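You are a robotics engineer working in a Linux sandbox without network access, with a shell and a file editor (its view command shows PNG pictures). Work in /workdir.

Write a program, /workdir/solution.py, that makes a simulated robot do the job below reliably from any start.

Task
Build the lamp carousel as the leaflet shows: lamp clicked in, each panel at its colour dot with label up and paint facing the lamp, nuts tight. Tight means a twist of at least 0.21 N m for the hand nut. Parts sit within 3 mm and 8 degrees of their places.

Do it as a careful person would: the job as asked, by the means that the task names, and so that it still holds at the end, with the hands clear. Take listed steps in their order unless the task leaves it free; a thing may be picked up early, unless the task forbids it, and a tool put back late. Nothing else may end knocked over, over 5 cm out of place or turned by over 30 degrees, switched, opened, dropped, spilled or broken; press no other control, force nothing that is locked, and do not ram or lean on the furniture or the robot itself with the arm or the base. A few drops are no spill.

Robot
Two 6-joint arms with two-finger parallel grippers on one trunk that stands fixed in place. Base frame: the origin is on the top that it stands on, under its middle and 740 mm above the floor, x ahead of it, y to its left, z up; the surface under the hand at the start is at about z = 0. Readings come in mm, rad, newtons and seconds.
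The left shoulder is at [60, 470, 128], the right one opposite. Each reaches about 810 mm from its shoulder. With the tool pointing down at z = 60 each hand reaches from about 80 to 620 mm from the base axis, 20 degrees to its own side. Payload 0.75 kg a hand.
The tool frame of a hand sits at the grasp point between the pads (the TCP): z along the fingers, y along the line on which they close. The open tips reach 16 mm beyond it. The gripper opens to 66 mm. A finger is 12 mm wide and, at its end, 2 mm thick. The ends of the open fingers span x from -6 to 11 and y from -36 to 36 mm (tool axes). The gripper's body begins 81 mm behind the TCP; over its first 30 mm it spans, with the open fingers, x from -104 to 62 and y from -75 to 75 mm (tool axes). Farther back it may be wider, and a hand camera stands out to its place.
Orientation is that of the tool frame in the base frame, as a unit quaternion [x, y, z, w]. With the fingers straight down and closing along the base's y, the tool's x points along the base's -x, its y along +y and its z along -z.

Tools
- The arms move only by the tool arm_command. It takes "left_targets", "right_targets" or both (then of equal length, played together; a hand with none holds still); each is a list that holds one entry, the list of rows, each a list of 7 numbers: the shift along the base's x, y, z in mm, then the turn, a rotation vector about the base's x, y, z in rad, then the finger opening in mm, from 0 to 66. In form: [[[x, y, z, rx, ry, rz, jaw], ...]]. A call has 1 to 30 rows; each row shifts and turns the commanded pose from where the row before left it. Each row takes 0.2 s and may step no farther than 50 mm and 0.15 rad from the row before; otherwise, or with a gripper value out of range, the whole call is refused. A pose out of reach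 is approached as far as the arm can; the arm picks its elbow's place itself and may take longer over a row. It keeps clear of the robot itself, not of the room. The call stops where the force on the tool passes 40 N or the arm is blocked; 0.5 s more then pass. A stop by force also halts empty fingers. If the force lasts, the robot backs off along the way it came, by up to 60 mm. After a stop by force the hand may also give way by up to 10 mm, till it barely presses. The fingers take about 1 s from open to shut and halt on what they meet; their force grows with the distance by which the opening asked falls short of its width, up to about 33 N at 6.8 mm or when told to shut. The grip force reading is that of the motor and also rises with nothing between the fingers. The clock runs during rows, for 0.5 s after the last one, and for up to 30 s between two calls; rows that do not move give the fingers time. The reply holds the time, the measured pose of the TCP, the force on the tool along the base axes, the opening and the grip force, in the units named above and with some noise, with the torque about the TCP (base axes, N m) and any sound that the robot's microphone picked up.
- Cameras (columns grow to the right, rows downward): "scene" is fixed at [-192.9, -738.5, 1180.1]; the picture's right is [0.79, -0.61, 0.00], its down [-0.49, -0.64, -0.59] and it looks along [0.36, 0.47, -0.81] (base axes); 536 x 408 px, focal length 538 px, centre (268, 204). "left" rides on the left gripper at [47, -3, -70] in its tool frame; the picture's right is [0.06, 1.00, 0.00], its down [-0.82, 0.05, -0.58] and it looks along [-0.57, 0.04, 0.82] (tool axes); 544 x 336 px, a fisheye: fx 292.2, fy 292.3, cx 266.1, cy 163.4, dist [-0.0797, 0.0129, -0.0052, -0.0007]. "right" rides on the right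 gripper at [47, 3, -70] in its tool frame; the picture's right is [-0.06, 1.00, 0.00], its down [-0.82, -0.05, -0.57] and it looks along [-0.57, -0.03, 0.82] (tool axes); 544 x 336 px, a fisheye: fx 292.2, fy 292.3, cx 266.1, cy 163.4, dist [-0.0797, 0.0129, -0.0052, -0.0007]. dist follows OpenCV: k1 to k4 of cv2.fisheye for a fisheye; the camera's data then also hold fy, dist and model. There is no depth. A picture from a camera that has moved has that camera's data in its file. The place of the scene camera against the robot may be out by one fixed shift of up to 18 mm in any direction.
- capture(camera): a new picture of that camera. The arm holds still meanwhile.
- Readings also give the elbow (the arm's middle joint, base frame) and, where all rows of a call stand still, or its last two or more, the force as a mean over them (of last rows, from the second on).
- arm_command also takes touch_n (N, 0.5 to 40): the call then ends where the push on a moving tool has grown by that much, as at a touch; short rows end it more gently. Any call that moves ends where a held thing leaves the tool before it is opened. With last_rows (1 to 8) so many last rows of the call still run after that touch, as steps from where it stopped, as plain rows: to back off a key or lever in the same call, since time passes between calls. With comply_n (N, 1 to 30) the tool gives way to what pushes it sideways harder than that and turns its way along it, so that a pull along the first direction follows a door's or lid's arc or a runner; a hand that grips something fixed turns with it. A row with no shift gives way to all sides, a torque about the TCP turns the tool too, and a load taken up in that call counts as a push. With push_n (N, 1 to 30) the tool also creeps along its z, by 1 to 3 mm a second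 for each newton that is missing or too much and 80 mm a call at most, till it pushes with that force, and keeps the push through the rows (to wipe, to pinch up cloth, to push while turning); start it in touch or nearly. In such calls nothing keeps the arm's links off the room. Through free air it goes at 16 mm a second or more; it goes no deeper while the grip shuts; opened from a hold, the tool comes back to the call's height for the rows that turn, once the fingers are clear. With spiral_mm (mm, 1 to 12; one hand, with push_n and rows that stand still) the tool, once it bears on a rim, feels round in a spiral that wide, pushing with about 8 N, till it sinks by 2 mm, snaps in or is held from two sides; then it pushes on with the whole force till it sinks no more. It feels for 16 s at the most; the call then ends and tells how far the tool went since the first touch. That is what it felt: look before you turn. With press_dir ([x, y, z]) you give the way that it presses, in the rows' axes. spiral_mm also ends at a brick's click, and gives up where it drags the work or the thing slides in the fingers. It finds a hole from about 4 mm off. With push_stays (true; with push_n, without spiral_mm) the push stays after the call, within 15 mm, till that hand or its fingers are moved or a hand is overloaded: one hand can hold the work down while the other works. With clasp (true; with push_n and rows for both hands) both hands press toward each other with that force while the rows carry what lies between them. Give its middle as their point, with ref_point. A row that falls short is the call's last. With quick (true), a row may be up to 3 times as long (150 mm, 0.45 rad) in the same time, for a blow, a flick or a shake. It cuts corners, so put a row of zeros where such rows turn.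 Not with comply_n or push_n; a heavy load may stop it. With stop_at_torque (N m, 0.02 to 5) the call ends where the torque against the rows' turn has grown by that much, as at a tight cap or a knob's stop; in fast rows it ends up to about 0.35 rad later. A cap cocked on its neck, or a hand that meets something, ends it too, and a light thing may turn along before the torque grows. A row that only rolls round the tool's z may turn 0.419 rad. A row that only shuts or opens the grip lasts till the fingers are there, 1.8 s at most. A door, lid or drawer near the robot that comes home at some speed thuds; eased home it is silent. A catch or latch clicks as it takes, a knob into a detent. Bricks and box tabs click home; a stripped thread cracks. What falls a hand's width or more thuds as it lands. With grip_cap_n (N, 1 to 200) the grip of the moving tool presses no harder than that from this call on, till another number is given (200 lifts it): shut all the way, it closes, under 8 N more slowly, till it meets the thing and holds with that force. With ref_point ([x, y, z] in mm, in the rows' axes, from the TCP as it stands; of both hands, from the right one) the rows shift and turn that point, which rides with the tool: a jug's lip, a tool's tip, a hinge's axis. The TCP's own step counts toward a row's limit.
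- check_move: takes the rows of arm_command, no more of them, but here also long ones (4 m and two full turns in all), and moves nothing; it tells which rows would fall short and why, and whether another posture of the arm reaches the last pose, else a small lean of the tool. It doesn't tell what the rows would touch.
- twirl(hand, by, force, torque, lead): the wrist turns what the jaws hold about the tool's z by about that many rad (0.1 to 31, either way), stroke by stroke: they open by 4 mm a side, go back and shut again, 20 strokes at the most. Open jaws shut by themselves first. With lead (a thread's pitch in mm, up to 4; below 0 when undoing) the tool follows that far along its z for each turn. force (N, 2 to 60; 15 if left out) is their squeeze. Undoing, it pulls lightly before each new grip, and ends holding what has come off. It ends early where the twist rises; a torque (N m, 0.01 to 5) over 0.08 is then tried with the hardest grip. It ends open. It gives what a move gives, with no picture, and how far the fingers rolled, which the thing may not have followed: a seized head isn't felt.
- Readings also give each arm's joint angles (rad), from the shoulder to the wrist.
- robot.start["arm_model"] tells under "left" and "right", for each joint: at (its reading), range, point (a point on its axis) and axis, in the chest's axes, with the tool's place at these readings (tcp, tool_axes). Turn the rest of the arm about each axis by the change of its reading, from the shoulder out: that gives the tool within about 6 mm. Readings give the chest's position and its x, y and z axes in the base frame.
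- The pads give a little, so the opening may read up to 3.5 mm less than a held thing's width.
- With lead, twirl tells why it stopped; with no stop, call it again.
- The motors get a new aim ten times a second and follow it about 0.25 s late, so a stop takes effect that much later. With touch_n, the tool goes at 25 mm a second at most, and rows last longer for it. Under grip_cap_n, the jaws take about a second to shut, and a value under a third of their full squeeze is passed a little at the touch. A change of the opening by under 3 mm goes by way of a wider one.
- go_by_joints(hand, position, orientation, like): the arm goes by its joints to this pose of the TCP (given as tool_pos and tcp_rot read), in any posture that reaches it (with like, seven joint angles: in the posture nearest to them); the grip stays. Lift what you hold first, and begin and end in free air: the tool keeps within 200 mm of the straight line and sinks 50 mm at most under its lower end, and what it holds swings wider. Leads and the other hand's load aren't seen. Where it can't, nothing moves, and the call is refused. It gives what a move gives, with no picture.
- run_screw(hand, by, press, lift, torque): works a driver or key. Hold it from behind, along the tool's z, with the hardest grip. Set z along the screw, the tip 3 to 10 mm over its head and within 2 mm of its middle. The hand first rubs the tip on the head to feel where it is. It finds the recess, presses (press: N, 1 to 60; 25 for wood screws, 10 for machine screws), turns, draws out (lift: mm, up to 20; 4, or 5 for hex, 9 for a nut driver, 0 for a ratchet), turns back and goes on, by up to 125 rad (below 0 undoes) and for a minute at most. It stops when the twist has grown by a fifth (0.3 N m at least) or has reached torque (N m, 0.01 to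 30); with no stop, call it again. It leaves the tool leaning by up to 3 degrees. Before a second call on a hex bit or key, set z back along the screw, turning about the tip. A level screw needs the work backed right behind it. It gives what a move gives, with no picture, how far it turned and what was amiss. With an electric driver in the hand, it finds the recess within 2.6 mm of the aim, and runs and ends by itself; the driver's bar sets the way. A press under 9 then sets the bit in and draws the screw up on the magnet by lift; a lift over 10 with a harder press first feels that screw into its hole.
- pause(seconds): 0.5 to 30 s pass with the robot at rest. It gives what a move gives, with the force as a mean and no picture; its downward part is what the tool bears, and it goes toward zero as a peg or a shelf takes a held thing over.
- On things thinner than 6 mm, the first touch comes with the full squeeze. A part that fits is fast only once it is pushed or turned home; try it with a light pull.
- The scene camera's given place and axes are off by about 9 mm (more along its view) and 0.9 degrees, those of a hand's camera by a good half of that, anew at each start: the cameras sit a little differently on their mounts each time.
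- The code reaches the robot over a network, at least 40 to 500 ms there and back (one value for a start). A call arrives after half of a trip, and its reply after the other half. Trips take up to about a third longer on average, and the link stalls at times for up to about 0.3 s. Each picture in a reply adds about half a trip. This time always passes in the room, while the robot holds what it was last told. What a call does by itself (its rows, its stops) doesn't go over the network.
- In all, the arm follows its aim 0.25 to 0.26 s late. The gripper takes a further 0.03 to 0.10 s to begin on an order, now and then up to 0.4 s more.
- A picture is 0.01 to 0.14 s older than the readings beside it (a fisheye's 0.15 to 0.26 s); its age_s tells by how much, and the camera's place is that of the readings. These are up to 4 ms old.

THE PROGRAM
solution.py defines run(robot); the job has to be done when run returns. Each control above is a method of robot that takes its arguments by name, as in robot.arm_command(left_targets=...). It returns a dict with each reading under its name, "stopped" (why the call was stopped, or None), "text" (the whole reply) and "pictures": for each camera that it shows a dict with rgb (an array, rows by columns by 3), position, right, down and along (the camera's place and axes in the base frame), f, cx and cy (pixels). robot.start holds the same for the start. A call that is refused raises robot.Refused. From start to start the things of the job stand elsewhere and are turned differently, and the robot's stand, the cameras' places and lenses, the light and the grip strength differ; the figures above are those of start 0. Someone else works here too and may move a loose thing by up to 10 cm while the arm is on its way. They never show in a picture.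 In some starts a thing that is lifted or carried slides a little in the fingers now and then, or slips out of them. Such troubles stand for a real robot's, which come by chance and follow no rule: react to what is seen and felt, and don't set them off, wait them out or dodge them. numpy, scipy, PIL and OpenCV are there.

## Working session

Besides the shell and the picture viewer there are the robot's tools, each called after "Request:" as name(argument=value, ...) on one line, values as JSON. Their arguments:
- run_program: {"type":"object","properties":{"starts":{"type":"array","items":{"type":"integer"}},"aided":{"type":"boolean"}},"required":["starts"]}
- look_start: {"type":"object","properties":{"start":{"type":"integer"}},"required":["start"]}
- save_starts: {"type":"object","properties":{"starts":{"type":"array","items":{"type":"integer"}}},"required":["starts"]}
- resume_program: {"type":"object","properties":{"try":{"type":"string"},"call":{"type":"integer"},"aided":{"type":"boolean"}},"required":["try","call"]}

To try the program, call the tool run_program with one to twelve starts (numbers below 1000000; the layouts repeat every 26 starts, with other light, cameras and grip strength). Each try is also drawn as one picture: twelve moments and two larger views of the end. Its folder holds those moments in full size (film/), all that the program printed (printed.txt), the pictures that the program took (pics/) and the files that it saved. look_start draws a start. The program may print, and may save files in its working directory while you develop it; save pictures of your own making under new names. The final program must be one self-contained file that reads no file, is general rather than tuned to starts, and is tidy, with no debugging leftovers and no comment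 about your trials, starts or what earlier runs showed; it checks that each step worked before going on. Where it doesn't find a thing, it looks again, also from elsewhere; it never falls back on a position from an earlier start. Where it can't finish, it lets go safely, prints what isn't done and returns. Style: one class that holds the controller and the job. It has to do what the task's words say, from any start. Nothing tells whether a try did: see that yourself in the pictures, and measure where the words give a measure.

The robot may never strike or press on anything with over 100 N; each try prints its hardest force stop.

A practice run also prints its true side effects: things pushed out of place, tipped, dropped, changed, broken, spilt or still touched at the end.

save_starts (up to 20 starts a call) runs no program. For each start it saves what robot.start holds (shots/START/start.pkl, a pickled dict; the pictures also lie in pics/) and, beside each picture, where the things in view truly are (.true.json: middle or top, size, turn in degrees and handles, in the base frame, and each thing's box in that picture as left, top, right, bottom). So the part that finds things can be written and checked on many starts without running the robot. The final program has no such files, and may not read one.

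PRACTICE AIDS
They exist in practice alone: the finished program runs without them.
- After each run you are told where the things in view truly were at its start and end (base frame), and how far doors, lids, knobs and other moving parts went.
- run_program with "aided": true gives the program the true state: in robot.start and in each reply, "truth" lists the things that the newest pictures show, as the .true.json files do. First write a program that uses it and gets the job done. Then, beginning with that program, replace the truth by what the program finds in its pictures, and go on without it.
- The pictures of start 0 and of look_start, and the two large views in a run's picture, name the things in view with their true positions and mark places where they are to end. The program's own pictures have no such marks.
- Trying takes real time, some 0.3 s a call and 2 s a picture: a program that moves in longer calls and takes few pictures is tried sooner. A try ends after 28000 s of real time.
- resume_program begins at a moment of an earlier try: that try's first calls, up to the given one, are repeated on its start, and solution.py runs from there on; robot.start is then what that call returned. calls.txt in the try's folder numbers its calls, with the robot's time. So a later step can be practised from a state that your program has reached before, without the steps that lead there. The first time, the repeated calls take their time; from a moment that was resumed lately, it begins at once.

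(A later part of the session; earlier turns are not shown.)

```bash
cd /workdir; cat src/c_parts.py
```

```text
# ---------------------------------------------------------------- the parts
# A part's frame lies in the middle of its underside.
# The base's x points to the yellow dot, and a panel's x out of its back.

PLATE, HUB_TOP, SOCKET_TOP, HOLDER_TOP, RING_TOP, ROD_TOP = 16.0, 24.0, 30.0, 32.0, 144.0, 153.0
ROD_CIRCLE, PAINT_TOP = 93.0, 100.0
SLOTS = {colour: spin(2, k * 60 * DEG) @ shift(78, 0, PLATE) for k, colour in enumerate(HUES)}
RODS = [spin(2, angle * DEG) @ shift(ROD_CIRCLE, 0, 0) for angle in (30, 150, 270)]
DOT = np.array([18., 0, 0])
ALL_TURNS = spin(2, np.arange(24) * 15 * DEG)
SHEET = spin(1, 30 * DEG)
HOLDER = box((-5.45, 5.45), (-28.9, 28.9), (0, HOLDER_TOP - PLATE))
RACK_SLOTS = [shift(x, y, 8) for x, y in product((-38, 38), (62, 0, -62))]
RACK_PEGS = [shift(0, y, 6) for y in (78, 26, -26, -78)]
SOLIDS = {
    "base": [drum(107, 0, PLATE), drum(20, PLATE, HUB_TOP), drum(11.75, PLATE, SOCKET_TOP),
             *copies(SLOTS.values(), HOLDER), *copies(RODS, drum(4, PLATE, ROD_TOP))],
    "leaflet": [box((0, 190), (-212, 212), (0, 3)), *placed(SHEET, [box((-6, 12), (-216, 216), (0, 305))])],
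    "panel rack": [box((-57, 57), (-91, 91), (0, 8)), *copies(RACK_SLOTS, HOLDER)],
    "lamp rack": [box((-25, 25), (-102, 102), (0, 6)), *placed(RACK_PEGS[0], [drum(9, 0, 14)]),
                  *copies(RACK_PEGS[1:], drum(4, 0, 30))],
    "ring stand": [box((-104, 104), (-8, 8), (0, 14)), box((-8, 8), (-104, 104), (0, 14))],
    "lamp": [drum(3, 0, 126), drum(7, 14, 110)],
    "narrow tube": [drum(15, 0, 114)],
    "wide tube": [drum(23.5, 0, 114)],
    "lid": [drum(20, 0, 7), drum(25, 7, 17)],
    "panel": [box((-1.5, 1.5), (-25, 25), (0, 120))],
    "spacer": [drum(7, 0, 122)],
    "ring": copies(spin(2, np.arange(12) * 30 * DEG), box((66, 102), (-20, 20), (0, 6))),
    "nut": [drum(7.3, 0, 5), drum(13, 5, 16)],
}


def base_edges(eye):
    out = [rim(107, PLATE, "not mat", 72), rim(11.75, SOCKET_TOP, "light", 24), rim(-4.1, SOCKET_TOP - 1, "light", 12),
           end_arc(eye, 19.9, HUB_TOP, 1, "dark", 30)]
    for slot in SLOTS.values():
        local = apply(inverse(slot), eye)
        holder = box_outline(local, HOLDER, "dark", 5)
        edges = [holder[holder[:, 2] > 4], rim(8.25, 0, "vivid", 16, DOT[:2])]
        for side in (-1, 1):
            if -side * local[0] > -0.3 * local[2] and abs(local[0]) < 0.9 * local[2]:
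                edges.append(line((side * 2.6, -22, 13.9), (side * 2.6, 22, 13.9), side * X, "dark", 8))
        out.append(moved(slot, np.vstack(edges)))
    return np.vstack(out)


def panel_rack_edges(eye):
    return box_outline(eye, SOLIDS["panel rack"][0], "dark", 5)


def lamp_rack_edges(eye):
    return box_outline(eye, SOLIDS["lamp rack"][0], "dark", 5)


def lamp_edges(eye):
    return np.vstack([flanks(eye, 2.9, 111, 124, "warm", 6), end_arc(eye, 2.3, 125.7, 1, "warm", 10),
                      flanks(eye, 3.8, 2, 13, "warm", 8), end_arc(eye, 2.8, 0, -1, "warm", 12),
                      flanks(eye, 5.6, 28, 92, ("not mat", "light"), 20),
                      drum_outline(eye, 6.8, 93.5, 109.3, EITHER, 14, 5),
                      drum_outline(eye, 6.8, 14.7, 26.5, EITHER, 14, 5)])


def narrow_tube_edges(eye):
    return drum_outline(eye, 14.7, 0, 114, "glassy", 40, 26)


def wide_tube_edges(eye):
    return drum_outline(eye, 23.5, 0, 114, "warm", 48, 26)


def lid_edges(eye):
    face = rim(-15, 0, EITHER, 40) if eye[2] < 0 else end_arc(eye, 4.4, 16, -1, "dark", 16)
    return np.vstack([drum_outline(eye, 24.8, 7.3, 16.8, ("light", "dull"), 60, 3), face])


def panel_edges(eye):
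    edges = box_outline(eye, SOLIDS["panel"][0], EITHER, 4, creases=True)
    if eye[0] > -0.2 * length(eye - 60 * Z):
        return edges
    corners = np.array([(-1.5, -25, 0), (-1.5, 25, 0), (-1.5, 25, PAINT_TOP), (-1.5, -25, PAINT_TOP)])
    paint = [line(corners[k - 1], corners[k], way, ("vivid", "dark"), count)
             for k, (way, count) in enumerate(zip((-Y, -Z, Y, Z), (24, 12, 24, 12)))]
    return np.vstack([edges[edges[:, 2] > PAINT_TOP + 2], *paint])


def spacer_edges(eye):
    return drum_outline(eye, 7, 0, 122, "blue", 24, 28)


def ring_edges(eye):
    inner = rim(-66, 6, "red", 60)
    inner[facing(inner, eye), 2] = 0
    return np.vstack([drum_outline(eye, 104, 0, 6, "red", 90, 0), inner,
                      *(rim(-5, 5, "red", 14, rod[:2, 3]) for rod in RODS)])


def nut_edges(eye):
    """The outline of the star-shaped knob, and of its collar when seen from the side."""
    star, out = spin(2, np.arange(16) * np.pi / 8)[:, :3, 0] * np.tile((14, 11.8), 8)[:, None], []
    for start, end in zip(star, np.roll(star, -1, 0)):
        up = -1 if (eye @ unit(start + end) > 13) == (eye[2] > 16) else 1
        level = (10.5 + 5.5 * up) * Z
        out.append(line(start + level, end + level, unit(np.cross(end - start, Z)) + 0.3 * up * Z, "dark", 3, 0.2))
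    bearings, elevation = wrapped(heading(star - eye) - heading(-eye)), np.arctan2(abs(eye[2] - 10), length(eye[:2]))
    if elevation < 75 * DEG:
        out += [line(tip + 5 * Z, tip + 16 * Z, unit(tip), "dark", 6, 0.15)
                for tip in star[[bearings.argmin(), bearings.argmax()]]]
    if elevation < 35 * DEG:
        out += [flanks(eye, 7.3, 0, 4, "dark", 3), end_arc(eye, 7.3, 0, -1, "dark", 20)]
    return np.vstack(out)


FINGER_CORNERS = np.array([(-28, 7.2, -55), (-11.3, 2.5, -9.5), (-2, 0, 16), (7.8, 0, 16), (7.8, 1.9, 16),
                           (13.4, 14.1, -12), (17.5, 23.3, -33)])


def finger_edges(opening):
    out, ends = [], np.array([(-2, -0.08, 16), (7.8, -0.04, 16), (-20.6, 5.1, -35), (7.8, 1.9, 16), (18.9, 26.3, -40)])
    for side in (-1, 1):
        back, front, far, side_low, side_high = (ends + opening / 2 * Y) * (1, side, 1)
        out += [line(back, far, -X, "dark", 24), line(back, front, Z, "dark", 8, 0.2),
                line(side_low, side_high, (1, 0.3 * side, 0.3), "dark", 20)]
    return np.vstack(out)


EDGES = {"base": base_edges, "panel rack": panel_rack_edges, "lamp rack": lamp_rack_edges, "lamp": lamp_edges,
         "narrow tube": narrow_tube_edges, "wide tube": wide_tube_edges, "lid": lid_edges, "panel": panel_edges,
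         "spacer": spacer_edges, "ring": ring_edges, "nut": nut_edges}


def clarity(kind, eye):
    """How well a thing's edges can be told from this side. A panel shows best by its paint, and worst edge-on."""
    return np.interp(unit(eye)[0], (-0.25, -0.15, 0.15, 0.3), (1, 0.1, 0.1, 0.4)) if kind == "panel" else 1


def circles(radii, heights, count=12):
    return np.vstack([rim(radius, height, "light", count)[:, :3] for radius, height in product(radii, heights)])


def lattice(xs, ys, zs):
    return np.array(list(product(xs, ys, zs)), float)


def fringe(x, y, z):
    """Points round a rectangle."""
    return np.vstack([lattice((-x, x), np.linspace(-y, y, 14), [z]),
                      lattice(np.linspace(-x, x, int(14 * x / y)), (-y, y), [z])])


# By what a thing is first found: groups of points that show a tint, and the turns that have to be tried.
MARKS = {
    "base": ([("white", circles((35, 55, 100), [PLATE])), ("mat", circles([118], [0], 36)),
              ("black", np.vstack([apply(slot, lattice([0], (-22, -8, 8, 22), [12])) for slot in SLOTS.values()]))],
             (0, 60, 4)),
    "leaflet": ([("white", apply(SHEET, np.vstack([lattice([0], np.linspace(-200, 200, 15), [12]),
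                                                   lattice([0], (-202, 202), range(30, 160, 20))]))),
                 ("mat", np.vstack([lattice([-10], np.linspace(-200, 200, 15), [0]),
                                    lattice(range(0, 70, 10), (-222, 222), [0])]))], (-40, 40, 2)),
    "panel rack": ([("black", fringe(51, 85, 8)), ("mat", fringe(67, 101, 0))], (0, 180, 3)),
    "lamp rack": ([("black", fringe(19, 96, 6)), ("mat", fringe(35, 112, 0)),
                   ("blue", lattice([0], (-78, -26, 26), (40, 70, 100))),
                   ("black", lattice((-18, 18), (66, 80, 94), [6])),
                   ("mat", lattice((-15, 0, 15), (-114, -130), [0]))], (0, 360, 3)),
    "ring": ([("red", circles((72, 98), [6], 18)), ("mat", circles([116], [0], 24))], (0, 1, 1)),
    "ring stand": ([(tint, np.vstack(apply(ALL_TURNS[::6], lattice((35, 45, 55), (-aside, aside), [12]))))
                    for tint, aside in (("black", 5), ("mat", 16))], (0, 90, 3)),
    "narrow tube": ([("glassy", circles([9], (12, 40, 72, 104), 6)), ("mat", circles([24], [0]))], (0, 1, 1)),
    "wide tube": ([("amber", circles([16], (12, 40, 72, 104), 6)), ("mat", circles([33], [0]))], (0, 1, 1)),
    "lid": ([("white", circles((12, 20), [16])), ("mat", circles([36], [0]))], (0, 1, 1)),
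    "nut": ([("black", circles([8], [12], 8)), ("mat", circles([23], [4]))], (0, 1, 1)),
}
TINT_OF = {"base": "pale", "leaflet": "motley", "panel rack": "black", "lamp rack": "black", "ring stand": "black",
           "lamp": "pale", "narrow tube": "glassy", "wide tube": "amber", "lid": "pale", "panel": "pale",
           "spacer": "blue", "ring": "red", "nut": "black"}
MIDDLE = {"lamp": 60, "narrow tube": 57, "wide tube": 57, "lid": 12, "panel": 60, "spacer": 61, "ring": 3, "nut": 10.5}
EITHER_WAY_UP, SQUAT = ("narrow tube", "wide tube", "spacer", "ring"), ("lid", "nut")
ATTITUDES = np.array([spin(2, yaw * DEG) @ spin(1, lean * DEG) for lean in range(0, 181, 45)
                      for yaw in (range(0, 360, 45) if lean % 180 else (0, 15, 30))])
PANEL_CORNERS = np.array([(0, -25, -60), (0, 25, -60), (0, 25, 60), (0, -25, 60)])
PANEL_BORDER = np.vstack([np.linspace(PANEL_CORNERS[k - 1], PANEL_CORNERS[k], count, endpoint=False)
                          for k, count in enumerate((10, 5, 10, 5))])


def flips_about(middle):
    """A part as it is, and turned upside down about this height."""
    return shift(0, 0, middle) @ spin(0, np.array([0, np.pi])) @ shift(0, 0, -middle)


def tumbled(kind, aside, turn):
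    """Doubt about a part that may lie in any way."""
    about = adjoint(shift(0, 0, MIDDLE[kind]))
    tip, roll = (3 if kind in SQUAT else 1) * turn, {"panel": turn, "nut": 0.2, "ring": turn}.get(kind, 1e-4)
    return about @ spread(aside, aside, aside, tip, tip, roll) @ about.T


ROBOT_SOLIDS = [drum(55, 0, 60), drum(38, 0, 120), *placed(shift(0, 0, 100) @ spin(1, -18 * DEG), [drum(30, 0, 700)]),
                *(solid for place in SHOULDER.values()
                  for solid in placed(shift(*place[:2], 0), [drum(108, 0, 9), drum(76, 0, 190)]))]
# The robot halts a hand where these balls on it would meet those round the foot of an arm.
HAND_GUARD = np.array([(0, side * y, z, size) for side in (-1, 1) for y, z, size in ((17, -11, 40), (24, -62, 57))])
FOOT_GUARD = np.array([(x - back, y, 50, size) for x, y, _ in SHOULDER.values() for back, size in ((3, 93), (153, 51))])


# ---------------------------------------------------------------- how the parts are held

PINCH, HOVER, LOOSELY = np.array([2.0, 0, 10.0]), 45, 6
SHIFTED = spread(5, 5, 0.02, 1e-4, 1e-4, 0.05)
# A panel has play in its slot. If it leans at all, the least jolt may tip it so far that it is out of its place.
UPRIGHT, TIPPED = 0.8 * DEG, 3 * DEG
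LEANS = np.array([0, 8, 16, 24, 32, 40, 50, -10, -20, -30, -40]) * DEG
NUT_LEANS = np.array([0, 4, 8, 12, 16, 24, 32, 42, -12, -24]) * DEG


def steepness(tools):
    """Above zero where a tool points down enough. High above the table it may lie level."""
    return np.clip((tools[..., 2, 3] - 240) / 100, -0.4, 0.15) - tools[..., 2, 2]


def grips(places, yaws=(0,), leans=LEANS):
    """Tool poses in a part's frame that pinch it at one of these places."""
    return np.array([place @ pointing(yaw, lean) @ pose(place=-PINCH)
                     for place, yaw, lean in product(places, yaws, leans)])


def holding(width, gap, force, options, turns=ALL_TURNS):
    """How wide a part is in the fingers, the gap on each side before they shut, and the turns that leave it alike."""
    return Record(width=width, opening=min(66, width + 2 * gap), force=force, grips=options, turns=turns)


ACROSS = (90 * DEG, -90 * DEG)
# Of a nut that lies against something, the fingers only reach the near half.
SHALLOW_GRIPS = grips([shift(-back, 0, 11) for back in (4, 6.5, 9)], leans=(-32 * DEG, -38 * DEG))
HOLDS = {
    "lamp": holding(14, 10, 200, grips([shift(0, 0, 101)])),
    "narrow tube": holding(30, 10, 20, grips([shift(0, 0, 100)])),
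    "wide tube": holding(47, 10, 20, grips([shift(0, 0, 100)])),
    "lid": holding(50, 8, 20, grips([shift(0, 0, 12)])),
    "panel": holding(3, 10, 200, grips([shift(0, y, 108) for y in (0, -10, 10)], ACROSS), ALL_TURNS[:1]),
    "spacer": holding(14, 6, 200, grips([shift(0, 0, 106)])),
    "ring": holding(38, 10, 200, grips(ALL_TURNS @ shift(85, 0, -2), ACROSS, LEANS[[0, 2, 4, 8]]), ALL_TURNS[::8]),
    "nut": holding(26, 9, 200, np.vstack([grips([shift(-1, 0, 11)], leans=NUT_LEANS), SHALLOW_GRIPS])),
}


@lru_cache(maxsize=None)
def any_holds(kind):
    """Every way to pinch a part that keeps it clear of the palm. The lamp is only held by its caps."""
    usual, leans = HOLDS[kind], np.arange(-180, 180, 15) * DEG
    all_along = np.linspace(14, 2 * MIDDLE[kind] - 14, 5)
    heights = {"lamp": (21, 101), "lid": [12], "nut": [11], "ring": [2]}.get(kind, all_along)
    ways = [(usual.width, grips(shift(0, 0, heights), heading(ALL_TURNS[:, :3, 0]), leans))]
    if kind == "panel":
        by_edges = [grips(shift(0, 0, heights), (roll, roll + np.pi), leans) @ shift(0, 0, 25 * abs(roll))
                    for roll in (0, -0.17, 0.17, -0.35, 0.35)]
        ways = [(50, np.vstack(by_edges)), (3, grips(pose(place=lattice([0], (-13, 0, 13), heights)), ACROSS, leans))]
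    elif kind == "ring":
        ways = [(usual.width, usual.grips @ shift(0, 0, -4))]
    return [holding(width, 8, usual.force, options[hand_gaps(options, width, SOLIDS[kind], False) > 8])
            for width, options in ways]


# A nut bites at THREAD_START, runs down by LEAD for each of RUN_DOWN rad, and needs a twist of TIGHT N m.
THREAD_START, LEAD, RUN_DOWN, TIGHT = 151.6, 1.25 / (2 * np.pi), 38.0, 0.21
# The wrist's axis meets the pads at SPINDLE, and the hand sweeps SWEEP round it.
SPINDLE, SWEEP = np.array([1.6, 0, 10.0]), [drum(75, -84, -43), drum(124, -160, -79), drum(42, -245, -105)]


# Ever wider searches for a part in the fingers: the share of its edges that has to fit, and the play allowed.
SLIPS = ((0.45, (3, 0.7, 0.05, 0.01)), (0.5, (4, 0.7, 0.25, 0.01)),
         (0.6, (4, 3, 0.1, 0.1)), (0.6, (12, 0.7, 0.25, 0.01)))
# Where a part that has caught on its opening is tried next.
FEELERS = np.array([(0, 0), (0, 0), (0, 0), (0.8, 0), (-0.8, 0), (0, 0), (0, 1), (0, -1),
                    (0, 0), (1.5, 1), (-1.5, -1), (1.5, -1), (-1.5, 1)])


def seat_on(parent, local, *gates, lean=np.inf, near=3, slack=0):
    """A place for a part: the heights at which it passes an opening on its way down, and how far the tool may lean.

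    The part may be let go once it is this near. Where a part has fallen, the fingertips may meet the table up to slack
    before they are fully round it.
    """
    return Record(parent=parent, local=local, gates=gates, lean=lean, near=near, slack=slack)


# ---------------------------------------------------------------- the table

CELL = 4.0
TABLE = (250, -70), (370, 560)
ROOM_WALLS = [box((640, 1000), (-900, 900), (0, 200))]
UNSEEN_WALLS = ROOM_WALLS + [box((-150, 640), (-640, 430), (0, 156)), box((470, 640), (-340, 220), (0, 275))]
# Where a hand looks over the table from, round after round: x, y to its own side, turn towards the middle and lean.
OVERLOOKS = (((230, 430, 90, -10), (120, 300, 20, -5), (300, 180, 70, 0), (330, 260, 150, -10)),
             ((400, 400, 40, -5), (60, 230, 80, 0), (180, 130, 10, -5), (260, 420, -40, -10)),
             ((330, 330, 0, -15), (40, 260, 0, 10), (380, 260, 110, -15), (200, 250, 120, -10)))

STANDS_ALONE = ("narrow tube", "wide tube", "lid", "nut")
STEPS = ["lamp", "narrow tube", "wide tube", "lid", "blue panel", "yellow panel", "red panel",
         "orange panel", "green panel", "purple panel", *["spacer"] * 3, "ring", *["nut"] * 3, "last look"]
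```

```bash
cd /workdir; cat src/e_hands.py
```

```text
    # ------------------------------------------------------------ choosing grips and views

    def other(self, arm):
        return self.right if arm is self.left else self.left

    def merit(self, arm, tools, rise, opening, solids):
        """How comfortable each tool pose is, also when drawn back or raised; below zero it is of no use."""
        flat = tools.reshape(-1, 4, 4)
        joints, margin = self.joints_for(arm, np.array([flat, flat @ shift(0, 0, -HOVER), shift(0, 0, rise) @ flat]))
        margin, room = margin.min(0), np.zeros(len(flat))
        room[(margin > 0) & (steepness(flat) > 0)] = 12
        for postures in joints:
            good = np.flatnonzero(room > 1.5)
            if len(good):
                room[good] = np.minimum(room[good], self.room(arm, postures[good], solids, opening))
        out = np.sqrt(np.clip(margin / 30, 0, 1)) * (abs(room) / 12) ** 0.7
        out *= (1 - 0.03 * joints[0, :, 5] ** 2) * (1 - 0.1 * joints[0, :, 3] ** 2)
        for side, tool in self.misfits:
            out *= 1 - 0.8 * (side == arm.name) * np.exp(-(((flat - tool)[:, :3] * (2, 2, 2, 0.015)) ** 2).sum((1, 2)))
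        return np.where(room > 1.5, out, -1).reshape(tools.shape[:-2])

    def seat_merit(self, arm, thing, seat, options=None):
        """The merit of each of these grips, or of the usual ones, for each turn of a part that sits in a seat."""
        hold = HOLDS[thing.kind]
        options = hold.grips if options is None else options
        tools = self.frame(seat.parent) @ seat.local @ hold.turns[:, None] @ options @ shift(0, 0, -seat.slack)
        merit = self.merit(arm, tools, seat.gates[0] + 8, min(hold.opening, hold.width + 10), self.solids_round(thing))
        return merit * np.exp(-(np.arccos(np.clip(-options[:, 2, 2], -1, 1)) / seat.lean) ** 2)

    def plan(self, thing, seat, stops=(), least=0.25):
        """The next move that brings a part to a seat, by way of one of the stops if need be."""
        hold = HOLDS[thing.kind]
        upright = hold.grips[:, 2, 2] ** 2 * np.where(hold.grips[:, 2, 0] > 0.01, 0.9, 1)
        if thing.kind == "nut":
            upright /= length(apply(hold.grips, PINCH)[:, :2]) ** 2

        def merits(place):
            return [self.seat_merit(arm, thing, place) for arm in self.arms.values()]

        def lifting(frame, place):
            return merits(seat_on(None, frame, place.gates[0] + 10, slack=place.slack))

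        def hop(start, end, place):
            moves = []
            for arm, here, there in zip(self.arms.values(), start, end):
                merit = np.maximum(here.max(0), 0) * np.maximum(there.max(0), 0) * upright
                best = merit.argmax()
                grip = hold.turns[here[:, best].argmax()] @ hold.grips[best]
                moves.append(Record(merit=merit[best], arm=arm, hold=hold, grip=grip, seat=place))
            return max(moves, key=lambda move: move.merit)

        start, end = lifting(self.frame(thing), thing.seat), merits(seat)
        moves = [hop(start, end, seat)]
        for stop in stops if moves[0].merit < least else ():
            middle = lifting(self.frame(stop.parent) @ stop.local, stop)
            moves.append(hop(start, middle, stop))
            moves[-1].merit = 0.6 * min(moves[-1].merit, hop(middle, end, seat).merit)
        return max(moves, key=lambda move: move.merit)

    def destination(self, move, seats):
        """The seat that a held part can go to with the grip as it truly is, the first one for choice, or None."""
        thing, usual, grip = move.arm.held, HOLDS[move.arm.held.kind], inverse(move.arm.held.local)
        if length(apply(grip, PINCH) - apply(move.grip, PINCH)) < 7 and length(grip[2, :3] - move.grip[2, :3]) < 0.15:
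            if move.seat:
                return move.seat
            grip = move.grip
        if move.hold.width != usual.width or apply(grip, PINCH)[2] < apply(usual.grips[0], PINCH)[2] - 25:
            return None
        merits = [self.seat_merit(move.arm, thing, seat, grip[None]).max() * (0.4 if k else 1)
                  for k, seat in enumerate(seats)]
        return seats[np.argmax(merits)] if max(merits) > 1e-3 else None

    def expected_news(self, arm, thing, camera, solids):
        """What a picture from this camera pose would tell about a thing."""
        edges, frame = self.visible_edges(thing, camera, solids), inverse(camera) @ self.frame(thing)
        edges = edges[in_view(arm.window, project(arm.window.lens, apply(frame, edges[:, :3])))]
        if len(edges) < 15:
            return np.zeros((6, 6))
        _, normals, slope = edge_geometry(arm.window, edges, frame)
        return edge_news(slope, normals, np.full(len(edges), 0.5), np.zeros(len(edges)))[0]

    def viewpoints(self, arm, point, solids, near=140, far=280):
        """Tool poses in free air from which the camera has a point in view, the nearest first."""
        found, low, high = np.zeros((0, 4, 4)), (-np.pi, -0.2, 0.25, -0.2, near), (np.pi, 1.1, 0.65, 0.2, far)
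        for _ in range(8):
            yaw, lean, off, aside, distance = self.rng.uniform(low, high, (500, 5)).T
            target = arm.camera.local[:3, 3] + distance[:, None] * unit(np.c_[-np.sin(off), aside, np.cos(off)])
            tools = pose(place=point) @ pointing(yaw, lean) @ pose(place=-target)
            joints, margin = self.joints_for(arm, tools)
            good = (margin > 8) & (abs(joints[:, 5]) < 2.2) & (abs(joints[:, 3]) < 1.6)
            if good.any():
                found = np.vstack([found, tools[good][self.room(arm, joints[good], solids, 66) > 24]])
            if len(found) > 20:
                break
        return found[np.argsort(length((found @ arm.camera.local)[:, :3, 3] - point))]

    def watch(self, arm, thing, anchor, room_for=()):
        """Takes a hand to a new place, where its camera tells most about the foot of a thing against another one."""
        frame, prior = self.frame(thing), self.doubt(thing, anchor) + np.diag(np.repeat([1, 0.01], 3) ** 2)
        tools = self.viewpoints(arm, frame[:3, 3], self.solids((arm,)) + list(room_for))
        tools = tools[np.unique((np.linspace(0, 1, 24, endpoint=False) ** 1.5 * len(tools)).astype(int))[:len(tools)]]
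        hiding = [self.solids((arm, each), cameras=True) for each in (thing, anchor)]
        carry, costs = adjoint(self.relative(anchor, thing)), []
        for camera in tools @ arm.camera.local:
            own, others = (self.expected_news(arm, each, camera, hides) for each, hides in zip((thing, anchor), hiding))
            own *= clarity(thing.kind, apply(inverse(frame), camera[:3, 3]))
            own *= min(1, length((camera - self.frame(arm.camera))[:3, 3]) / 90) ** 3
            vague = np.diag(np.repeat([3, 0.02], 3) ** -2.0)
            noise = np.linalg.inv(own + 1e-4 * vague) + carry @ np.linalg.inv(others + vague) @ carry.T
            left = prior - prior @ np.linalg.solve(prior + noise, prior)
            costs.append(np.diag(left) @ (1, 1, 0.3, 900, 900, 900 * (len(HOLDS[thing.kind].turns) < 24)))
        return any(self.visit(arm, tool) for tool in tools[np.argsort(costs)[:4]])

    def visit(self, arm, tool):
        """Takes a hand to a viewpoint and gets empty fingers out of the picture. Tells whether there was a way."""
        arrived = self.travel(arm, tool, optional=True)
        if arrived and arm.held is None and arm.jaw < 60:
            self.set_jaw(arm, 66)
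        return arrived

    def park(self, arm, optional=False):
        """Takes a hand back towards its own shoulder, high above the work. Tells whether it has moved."""
        tool = shift(250, arm.side * 370, 290) @ pointing(-arm.side * 0.5, 0)
        return length(self.frame(arm)[:3, 3] - tool[:3, 3]) > 20 and self.travel(arm, tool, optional)

    def hold_up(self, arm, height, axis, way):
        """Holds a part over the middle of the table for the other hand to look at, with one axis turned some way."""
        yaw, lean, roll = self.rng.uniform((0.5, 0, -3), (2, 1.3, 3), (200, 3)).T
        tools = shift(290, arm.side * 60, height) @ pointing(-arm.side * yaw, lean) @ spin(2, roll)
        frames, merit = tools @ arm.held.local, self.merit(arm, tools, 0, arm.opening, self.solids_round(arm.held))
        merit *= np.exp(3 * frames[:, :3, :3] @ axis @ way) * self.gaps_under(arm.held, frames).clip(0)
        self.park(self.other(arm))
        self.travel(arm, tools[merit.argmax()])

    # ------------------------------------------------------------ taking and putting

    def servo(self, arm, goal, point, look, near, turn_within):
        """Moves and looks until a hand is near the pose that goal() gives, nearest at one point of its tool frame."""
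        for step in range(5):
            tool = goal()
            miss = length((apply(tool, point) - apply(self.frame(arm), point)) * (1, 1, 0.4))
            if miss > 20 or step < 3 and length(to_twist(inverse(self.frame(arm)) @ tool)[3:]) > turn_within:
                self.travel(arm, tool)
            elif step and miss < near:
                return
            self.settle(arm, apply(tool, point), point, near / 2, 2)
            look()

    def locate(self, arm, thing):
        """Finds a thing in a new picture. It may have been shifted a little, or what it stands in may have."""
        shot = self.snap(arm)
        if thing.seat.slack or thing is self.other(arm).held:
            found = self.see(shot, thing, 0.45, tumbled(thing.kind, 4, 0.04))
        elif thing.parent is None:
            found = self.see(shot, thing, 0.5, SHIFTED + (thing.kind == "nut") * spread(0, 0, 0, 0, 0, 0.25))
        else:
            under = None if thing.kind == "nut" else self.see(shot, thing.parent, 0.45, SHIFTED)
            found = self.see(shot, thing, 0.45)
            if under is not None:
                found = under
            elif found is False:
                self.loosen(thing.parent, SHIFTED)
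                found = self.see(shot, thing, 0.6)
        if not found:
            raise RuntimeError(f"the {thing.name} isn't where it was")

    def approach(self, thing, move):
        """Brings the open fingers round a thing, or as far round a fallen one as the table lets them."""
        arm, blocked = move.arm, thing.seat.slack > 0 and thing.parent is None
        arm.hold, arm.jaw = move.hold, float(move.hold.opening)
        self.servo(arm, lambda: self.frame(thing) @ move.grip @ shift(0, 0, -HOVER), PINCH,
                   lambda: self.locate(arm, thing), 8, 1.5 * DEG)
        steps = ((22, 3), (thing.seat.slack + 1, 0.8)) if blocked else ((22, 3), (7, 2), (0, 0.8))
        goal = self.frame(thing) @ move.grip
        try:
            for back, within in steps:
                self.settle(arm, apply(goal, PINCH - back * Z), PINCH, within, 4)
            if blocked:
                self.slide(arm, apply(goal, PINCH) - apply(self.frame(arm), PINCH), PINCH, 4, False)
        except RuntimeError:
            # Where the robot halts the hand a little short, the grip still does for setting a part down elsewhere.
            near = length(apply(goal, PINCH) - apply(self.frame(arm), PINCH)) < 6
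            if self.reply["stopped"] or not (near and move.seat and move.seat.parent is None):
                raise

    def shut_on(self, arm, thing, force):
        self.set_jaw(arm, 0, force)
        if not self.feels(arm):
            raise RuntimeError(f"the fingers missed the {thing.name}")

    def take(self, thing, move):
        self.approach(thing, move)
        self.shut_on(move.arm, thing, move.hold.force)
        self.grasped(move.arm, thing)
        rise = thing.seat.gates[0] + self.headroom(thing)
        back = -0.4 * (thing.kind == "nut") * self.frame(move.arm)[:3, 2] * (1, 1, 0)
        self.settle(move.arm, apply(self.frame(move.arm), PINCH) + rise * (Z + back), PINCH, 2, 2)
        self.check_load(move.arm, self.snap(move.arm))

    @staticmethod
    def headroom(thing):
        """How high a held part is carried over things. It may slide down, and droop if held far from its middle."""
        return 20 + 0.25 * length(apply(inverse(thing.local), PINCH)[:2])

    @staticmethod
    def feels(arm):
        return max(arm.hold.width - 5, 0.8) < arm.opening < arm.hold.width + 3

    def grasped(self, arm, thing):
        """The fingers have centred a part between them, and turned it to lie along their pads."""
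        arm.held, self.unseen, thin = thing, 0, arm.hold.width < 5
        self.attach(thing, arm)
        pinch, across = apply(inverse(thing.local), PINCH), thing.local[1, :3]
        middle = pinch * (0, thin, 1) + 85 * unit(pinch * (1, 1, 0)) * (thing.kind == "ring")
        self.loosen(thing, self.play(arm, 0.6, 1.5, 0.012, 0.03) + (thing.kind == "nut") * spread(1, 1, 1, 0, 0, 0.1))
        axes = [Z] + [np.cross(Z, X if thin else unit(middle * (1, 1, 0)))] * (thin or thing.kind == "ring")
        slopes = np.array([np.r_[across, np.cross(middle, across)]]
                          + [np.r_[0, 0, 0, np.cross(axis, across)] for axis in axes])
        miss = np.array([apply(thing.local, middle)[1]] + [axis @ across for axis in axes])
        sigma = [0.25] + [0.003 if thin else 0.012] * len(axes)
        self.constrain(thing, arm, np.linalg.lstsq(slopes, -miss, rcond=None)[0], slopes, sigma)

    def centre(self, arm):
        """Forgets what pictures have told of a held part, in case one of them was misread."""
        self.assume(arm.held, arm, arm.held.local, np.zeros(6))
        self.loosen(arm.held, tumbled(arm.held.kind, 2, 0.02))
        self.grasped(arm, arm.held)

    @staticmethod
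    def play(arm, along, across, pitch, roll):
        """Doubt about a held part: shifts along and across the pads, and turns within them and against them."""
        if arm.hold.width < 5:
            across, roll = 0.15 * min(across, 1.5), 0.15 * min(roll, 0.03)
        about = adjoint(inverse(arm.held.local) @ pose(place=PINCH))
        return about @ spread(along, across, along, roll, pitch, roll) @ about.T

    def notice_slide(self, arm, shot):
        """Looks whether a long part has slid down in the fingers. Only its ends show that, and not edge-on."""
        if MIDDLE[arm.held.kind] < 50 or shot.arm is arm and arm.hold.width < 5:
            return
        down = np.r_[-self.frame(arm.held)[2, :3], 0, 0, 0]
        slack = 10 ** 2 * np.outer(down, down) + self.play(arm, 1, 0.2, 0.02, 0.003)
        here, lower = self.match(shot, arm.held), self.match(shot, arm.held, slack)
        if here and lower.share > 0.6 and lower.score > here.score + 5 and lower.twist @ down > 3:
            self.note("SLID", arm.held.name, round(lower.twist @ down, 1))
            self.loosen(arm.held, slack)

    def check_load(self, arm, shot):
        """Finds a held part in a picture. It may have slid or swung; of a small one, only the near camera tells."""
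        if not self.feels(arm):
            raise RuntimeError(f"the {arm.held.name} has slipped out")
        self.loosen(arm.held, self.play(arm, 0.15, 0.1, 0.002, 0.001))
        self.notice_slide(arm, shot)
        near = shot.arm is arm or arm.held.kind not in SQUAT
        for least, slack in SLIPS if near else SLIPS[:1]:
            found = self.see(shot, arm.held, least, self.play(arm, *slack) if near else None)
            if found is not False:
                break
        self.unseen = 0 if found else self.unseen + (found is False)
        if self.unseen: self.note("UNSEEN", self.unseen, arm.held.name)
        if self.unseen > 3:
            raise RuntimeError(f"the {arm.held.name} doesn't show in the hand")

    def look_over(self, arm, seat, lookers):
        """Finds a held part and what it is to go on in new pictures."""
        found = []
        for looker in lookers:
            shot = self.snap(looker)
            if seat.parent is not None:
                found.append(self.see(shot, seat.parent, 0.45, SHIFTED))
            if seat.parent is not None and arm.held.kind == "nut":
                found.append(self.see(shot, *self.named("ring")))
            self.check_load(arm, shot)
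        if False in found and not any(found):
            raise RuntimeError(f"the {seat.parent.name} isn't where it was")

    def put(self, arm, seat):
        """Lets the part in a hand down into a seat while the other hand watches. Returns its pose there."""
        thing, helper = arm.held, self.other(arm)
        merit = self.seat_merit(arm, thing, seat, inverse(thing.local)[None])
        local = seat.local @ HOLDS[thing.kind].turns[merit.argmax()]

        def goal(height):
            return self.frame(seat.parent) @ shift(0, 0, height) @ local @ inverse(thing.local)

        def aim(gate, views):
            for view in range(views):
                if view == 0 or np.linalg.eigvalsh(self.doubt(thing, seat.parent)[:2, :2])[-1] > 0.5 ** 2:
                    body = SWEEP if thing.kind == "nut" else hand_solids(arm.opening)
                    self.watch(helper, thing, seat.parent, placed(goal(0), body))
                    self.look_over(arm, seat, [helper])
            self.servo(arm, lambda: goal(gate + 5), thing.local[:3, 3],
                       lambda: self.look_over(arm, seat, (arm, helper)), 2.5, DEG)

        if not self.travel(arm, goal(seat.gates[0] + self.headroom(thing)), optional=True):
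            self.travel(arm, goal(seat.gates[0] + self.headroom(thing) / 2))
        self.look_over(arm, seat, [arm])
        if seat.parent is None:
            self.lower(arm, local, seat, 12, 0)
            return local
        for gate, end in zip(seat.gates, [height + 8 for height in seat.gates[1:]] + [0]):
            for attempt, feeler in enumerate(FEELERS):
                if attempt % 6 == 5:
                    self.centre(arm)
                aim(gate, 2 * (attempt == 0 or attempt % 3 == 2))
                aimed = local @ shift(*feeler, 0)
                self.settle(arm, apply(self.frame(seat.parent) @ aimed, (gate + 3) * Z), thing.local[:3, 3], 0.45)
                passed = self.lower(arm, aimed, seat, gate, end)
                if self.bites(arm) if thing.kind == "nut" else passed and (end or self.is_down(arm, aimed, seat)):
                    break
                self.loosen(thing, self.play(arm, 0.7, 0.2, 0.01, 0.003))
                self.slide(arm, (gate + 6 - self.height_over(thing, seat)) * Z, thing.local[:3, 3], free=False)
            else:
                raise RuntimeError(f"the {thing.name} doesn't go in")
        return local

    def height_over(self, thing, seat):
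        return (inverse(seat.local) @ self.relative(thing, seat.parent))[2, 3]

    def lower(self, arm, local, seat, gate, end):
        """Lets a part down past a gate, in steps so short that it only leans if it catches. Tells whether it passed."""
        thing = arm.held
        for height in [gate - depth for depth in (3, 8, 17, 45, 85) if gate - depth > end + 2] + [end]:
            lever = 0.7 * (gate - height) * Z
            point = apply(thing.local, lever)
            for _ in range(2):
                goal = apply(self.frame(seat.parent) @ local, lever + height * Z)
                self.slide(arm, goal - apply(self.frame(arm), point), point, 6, False)
                self.note("lower", height, to_twist(inverse(local) @ self.relative(thing, seat.parent)) * np.repeat([1, 1 / DEG], 3), self.reply[arm.name + "_contact_force"])
                if self.height_over(thing, seat) < height + {0: seat.near, gate - 3: 5}.get(height, 3):
                    break
            else:
                return False
        return True

    def is_down(self, arm, local, seat):
        """Looks whether a part has truly gone down, and not just slid up in the fingers, and helps it on."""
        for _ in range(3):
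            self.loosen(arm.held, self.play(arm, 0.7, 0.2, 0.005, 0.003))
            self.look_over(arm, seat, (arm, self.other(arm)))
            self.note("down?", to_twist(inverse(local) @ self.relative(arm.held, seat.parent)) * np.repeat([1, 1 / DEG], 3))
            if self.unseen > 1 or length(self.relative(arm.held, seat.parent)[:2, 2]) > 7 * DEG:
                break
            if self.height_over(arm.held, seat) < seat.near:
                return True
            if not self.lower(arm, local, seat, 0, 0):
                break
        return False

    def release(self, arm, seat, local):
        """Lets go of a part. A panel is first held loosely until it has come to rest."""
        thing = arm.held
        if thing.kind == "panel":
            self.set_jaw(arm, LOOSELY)
            self.send(arm, [arm.command] * 6, free=False)
        self.set_jaw(arm, min(arm.hold.opening, arm.hold.width + 10))
        arm.held, thing.seat = None, seat
        on_table = (2, 2, 0.02, 1e-4, 1e-4, 0.2 if thing.kind == "nut" else 0.03)
        self.assume(thing, seat.parent, local, (0.6, 0.6, 0.6, 0.01, 0.02, 0.015) if seat.parent else on_table)
        self.slide(arm, -35 * self.frame(arm)[:3, 2], PINCH)

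    def lean_of(self, panel):
        """How far a panel leans outward in its slot, from a picture that shows it nearly edge-on."""
        slot, solids = self.frame(self.base) @ panel.seat.local, self.solids_round(panel, cameras=True)
        edges = apply(slot, lattice([0], (-25, 25), (60, 90, 118)))

        def liking(eye):
            way = unit(apply(inverse(slot), eye) - 80 * Z)
            askew = 2 * abs(abs(way[0]) - 0.3) + abs(way[2] - 0.55)
            return 0.15 * (way[0] > 0) - askew - hidden(eye, edges, solids).mean()

        for least in (0.6, 0.57, 0.54, 0.5, 0.45):
            shot = self.look_at(apply(slot, 55 * Z), 170, 280, liking)
            self.assume(panel, self.base, panel.seat.local, (0.4, 0.6, 0.3, 0.003, 0.05, 0.008))
            if self.see(shot, self.base, 0.45, SHIFTED) and self.see(shot, panel, least):
                self.note("STANCE", panel.name, round(panel.seat.local[:3, 0] @ panel.local[:3, 2] / DEG, 1), "least", least)
                return panel.seat.local[:3, 0] @ panel.local[:3, 2]
        raise RuntimeError(f"the {panel.name} doesn't show in its slot")

    def stand_upright(self, panel):
        """Nudges a leaning panel with loosely closed fingers, each time a little farther, until it stands."""
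        goal = panel.seat.local
        for nudges_left in range(9, -1, -1):
            lean = self.lean_of(panel)
            if abs(lean) < UPRIGHT:
                return
            goal, self.nudged = goal @ shift(-0.5 * np.sign(lean), 0, 0), True
            move = self.plan(panel, panel.seat)
            self.note("STRAIGHTEN", panel.name, move.arm.name, round(move.merit, 3), "lean", round(np.arccos(-move.grip[2, 2] * 0.99999) / DEG))
            if move.merit <= 0 or not nudges_left:
                break
            self.park(self.other(move.arm))
            self.approach(panel, move)
            self.set_jaw(move.arm, LOOSELY)
            self.settle(move.arm, apply(self.frame(self.base) @ goal @ move.grip, PINCH), PINCH, 0.8)
            move.arm.held = panel
            self.release(move.arm, panel.seat, panel.seat.local)
        print(f"The {panel.name} still leans in its slot.")

    # ------------------------------------------------------------ screwing

    def roll(self, arm, angle, down=0.0, lead=0.0):
        """Turns a hand about its axis while it goes down and its joints' aims change by lead. Returns the twist."""
        start = chain(arm.name, solve_joints(arm.name, arm.command)[0] + lead)[-1]
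        shares = np.linspace(0, 1, 2 + int(abs(angle) / 0.144))[1:]
        self.send(arm, start @ shift(0, 0, down * shares) @ spin(2, angle * shares), free=False)
        self.note("roll", round(angle, 2), "T", self.reply[arm.name + "_torque"], "F", self.reply[arm.name + "_contact_force"], "w", arm.opening, "lag6", round(solve_joints(arm.name, arm.command)[0][5] - arm.joints[5], 3), "nut in tool", [apply(self.relative(each, arm), 11 * Z).round(1) for each in self.named("nut") if length(self.relative(each, arm)[:3, 3]) < 50])
        return -arm.command[:3, 2] @ self.reply[arm.name + "_torque"]

    def wrist_range(self, arm, limit):
        """The angles between which a hand that stands over the carousel can roll freely."""
        angles, now = np.linspace(-limit - 0.2, limit + 0.2, 25), np.clip(arm.joints[5], -limit, limit)
        postures = arm.joints + np.outer(angles - arm.joints[5], np.eye(6)[5])
        room = self.room(arm, postures, self.solids((arm, arm.held, *self.family(self.base))))
        ends = angles[(room < 8) | (abs(angles) > limit + 0.1)]
        return max(ends[ends < now], default=now - 0.2) + 0.2, min(ends[ends > now], default=now + 0.2) - 0.2

    def holds_fast(self, arm):
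        """Tries with a light pull whether a part that the hand presses down has become fast. If so, it eases off."""
        pressing, height = arm.command, self.frame(arm)[2, 3]
        self.slide(arm, 5 * Z, PINCH, free=False)
        self.note("PULL", round(self.frame(arm)[2, 3] - height, 1), self.reply[arm.name + "_contact_force"])
        if self.frame(arm)[2, 3] > height + 0.7:
            return False
        self.send(arm, [pressing @ shift(0, 0, -2.5)], free=False)
        return True

    def bites(self, arm):
        """Gives a nut that rests on its rod a first turn. Tells whether the thread holds it."""
        arm.held.turned = min(2.6, self.wrist_range(arm, 2.75)[1] - arm.joints[5])
        self.roll(arm, arm.held.turned, 2.5)
        if self.holds_fast(arm):
            return True
        self.roll(arm, -arm.held.turned)
        return False

    def regrip(self, arm, nut, wrist, force):
        """Lets go of a nut on its rod, turns the wrist back to an angle and grips the nut again."""
        self.set_jaw(arm, 38)
        lean = length(self.frame(arm)[:2, 2])
        over_ring = apply(self.frame(arm), 16 * Z)[2] - 35 * lean - RING_TOP
        if over_ring < 3.5:
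            self.slide(arm, (6 - over_ring) * Z, SPINDLE, free=False)
            nut.eased = 0
        self.roll(arm, wrist - arm.joints[5], 0, nut.eased)
        nut.eased = 0
        self.loosen(nut, spread(0, 0, 0.2, 0, 0, 0.15))
        self.loosen(self.base, 0.1 * SHIFTED)
        self.locate(arm, nut)
        for _ in range(2):
            miss = apply(self.frame(nut), (11 + 8 * lean) * Z) - apply(self.frame(arm), SPINDLE)
            if length(miss * (1, 1, 0.8)) > 1.8:
                self.slide(arm, miss, SPINDLE)
        self.shut_on(arm, nut, force)

    def turn_nut(self, arm, nut, angle):
        """Turns a nut with the big joints at ease, so that they give way to any side. Returns the twist."""
        lead = solve_joints(arm.name, arm.command)[0] - arm.joints - trailing(arm.name, arm.joints)[0]
        lead[3:] = 0
        twist = self.roll(arm, angle, LEAD * angle * (nut.turned < RUN_DOWN), -lead)
        nut.eased += lead
        nut.turned += angle
        nut.local = nut.local @ spin(2, -angle)
        nut.local[2, 3] = THREAD_START - LEAD * min(nut.turned, RUN_DOWN)
        return twist

    def tighten(self, arm, nut, limit, twists):
        """Turns a nut on in short steps, but not so far that it works out of the fingers. Tells whether it is tight."""
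        start = self.relative(nut, arm)[:2, 3]
        while (arm.joints[5] < limit and arm.opening > arm.hold.width - 0.7
               and length(self.relative(nut, arm)[:2, 3] - start) < 2.5):
            twists.append(self.turn_nut(arm, nut, 0.25) - np.median(self.idling))
            self.note("TWISTS", np.round(twists, 2), "grip", self.reply[arm.name + "_gripper_force"])
            if twists[-1] > 1.6 * TIGHT or sum(np.array(twists) > 1.1 * TIGHT) > 3:
                return True
        return False

    def screw_down(self, nut, move):
        """Runs a nut down with a light grip, then turns it on in short steps with the hardest one until it is tight."""
        away = length(self.relative(nut, move.arm)[:3, 3]) > 40
        move = self.plan(nut, nut.seat) if away else move
        arm = move.arm
        self.park(self.other(arm))
        if away:
            self.approach(nut, move)
        (low, high), nut.eased = self.wrist_range(arm, 2.15), 0
        if high - low < 1:
            raise RuntimeError("the hand has no room to turn the nut")
        while nut.turned < RUN_DOWN - 0.5:
            angle = min(high - low, RUN_DOWN - 0.3 - nut.turned)
            self.regrip(arm, nut, np.clip(-angle / 2, low, high - angle), 20)
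            self.idling.append(self.turn_nut(arm, nut, angle))
        twists = [0]
        # A hand that has to lean holds best near the middle of its wrist's range, where the fingers close level.
        for start in (-0.9, -0.4, -0.2, -0.6, 0, -0.4):
            self.regrip(arm, nut, np.clip(start, low, high - 1), 200)
            if self.tighten(arm, nut, high, twists):
                break
        self.set_jaw(arm, 38)
        self.slide(arm, -35 * self.frame(arm)[:3, 2], PINCH)
        if max(twists) < 1.1 * TIGHT:
            raise RuntimeError("the nut doesn't get tight")
        self.loosen(nut, spread(0, 0, 0.2, 0, 0, 0.2))
        self.locate(arm, nut)
        self.real(nut)
```

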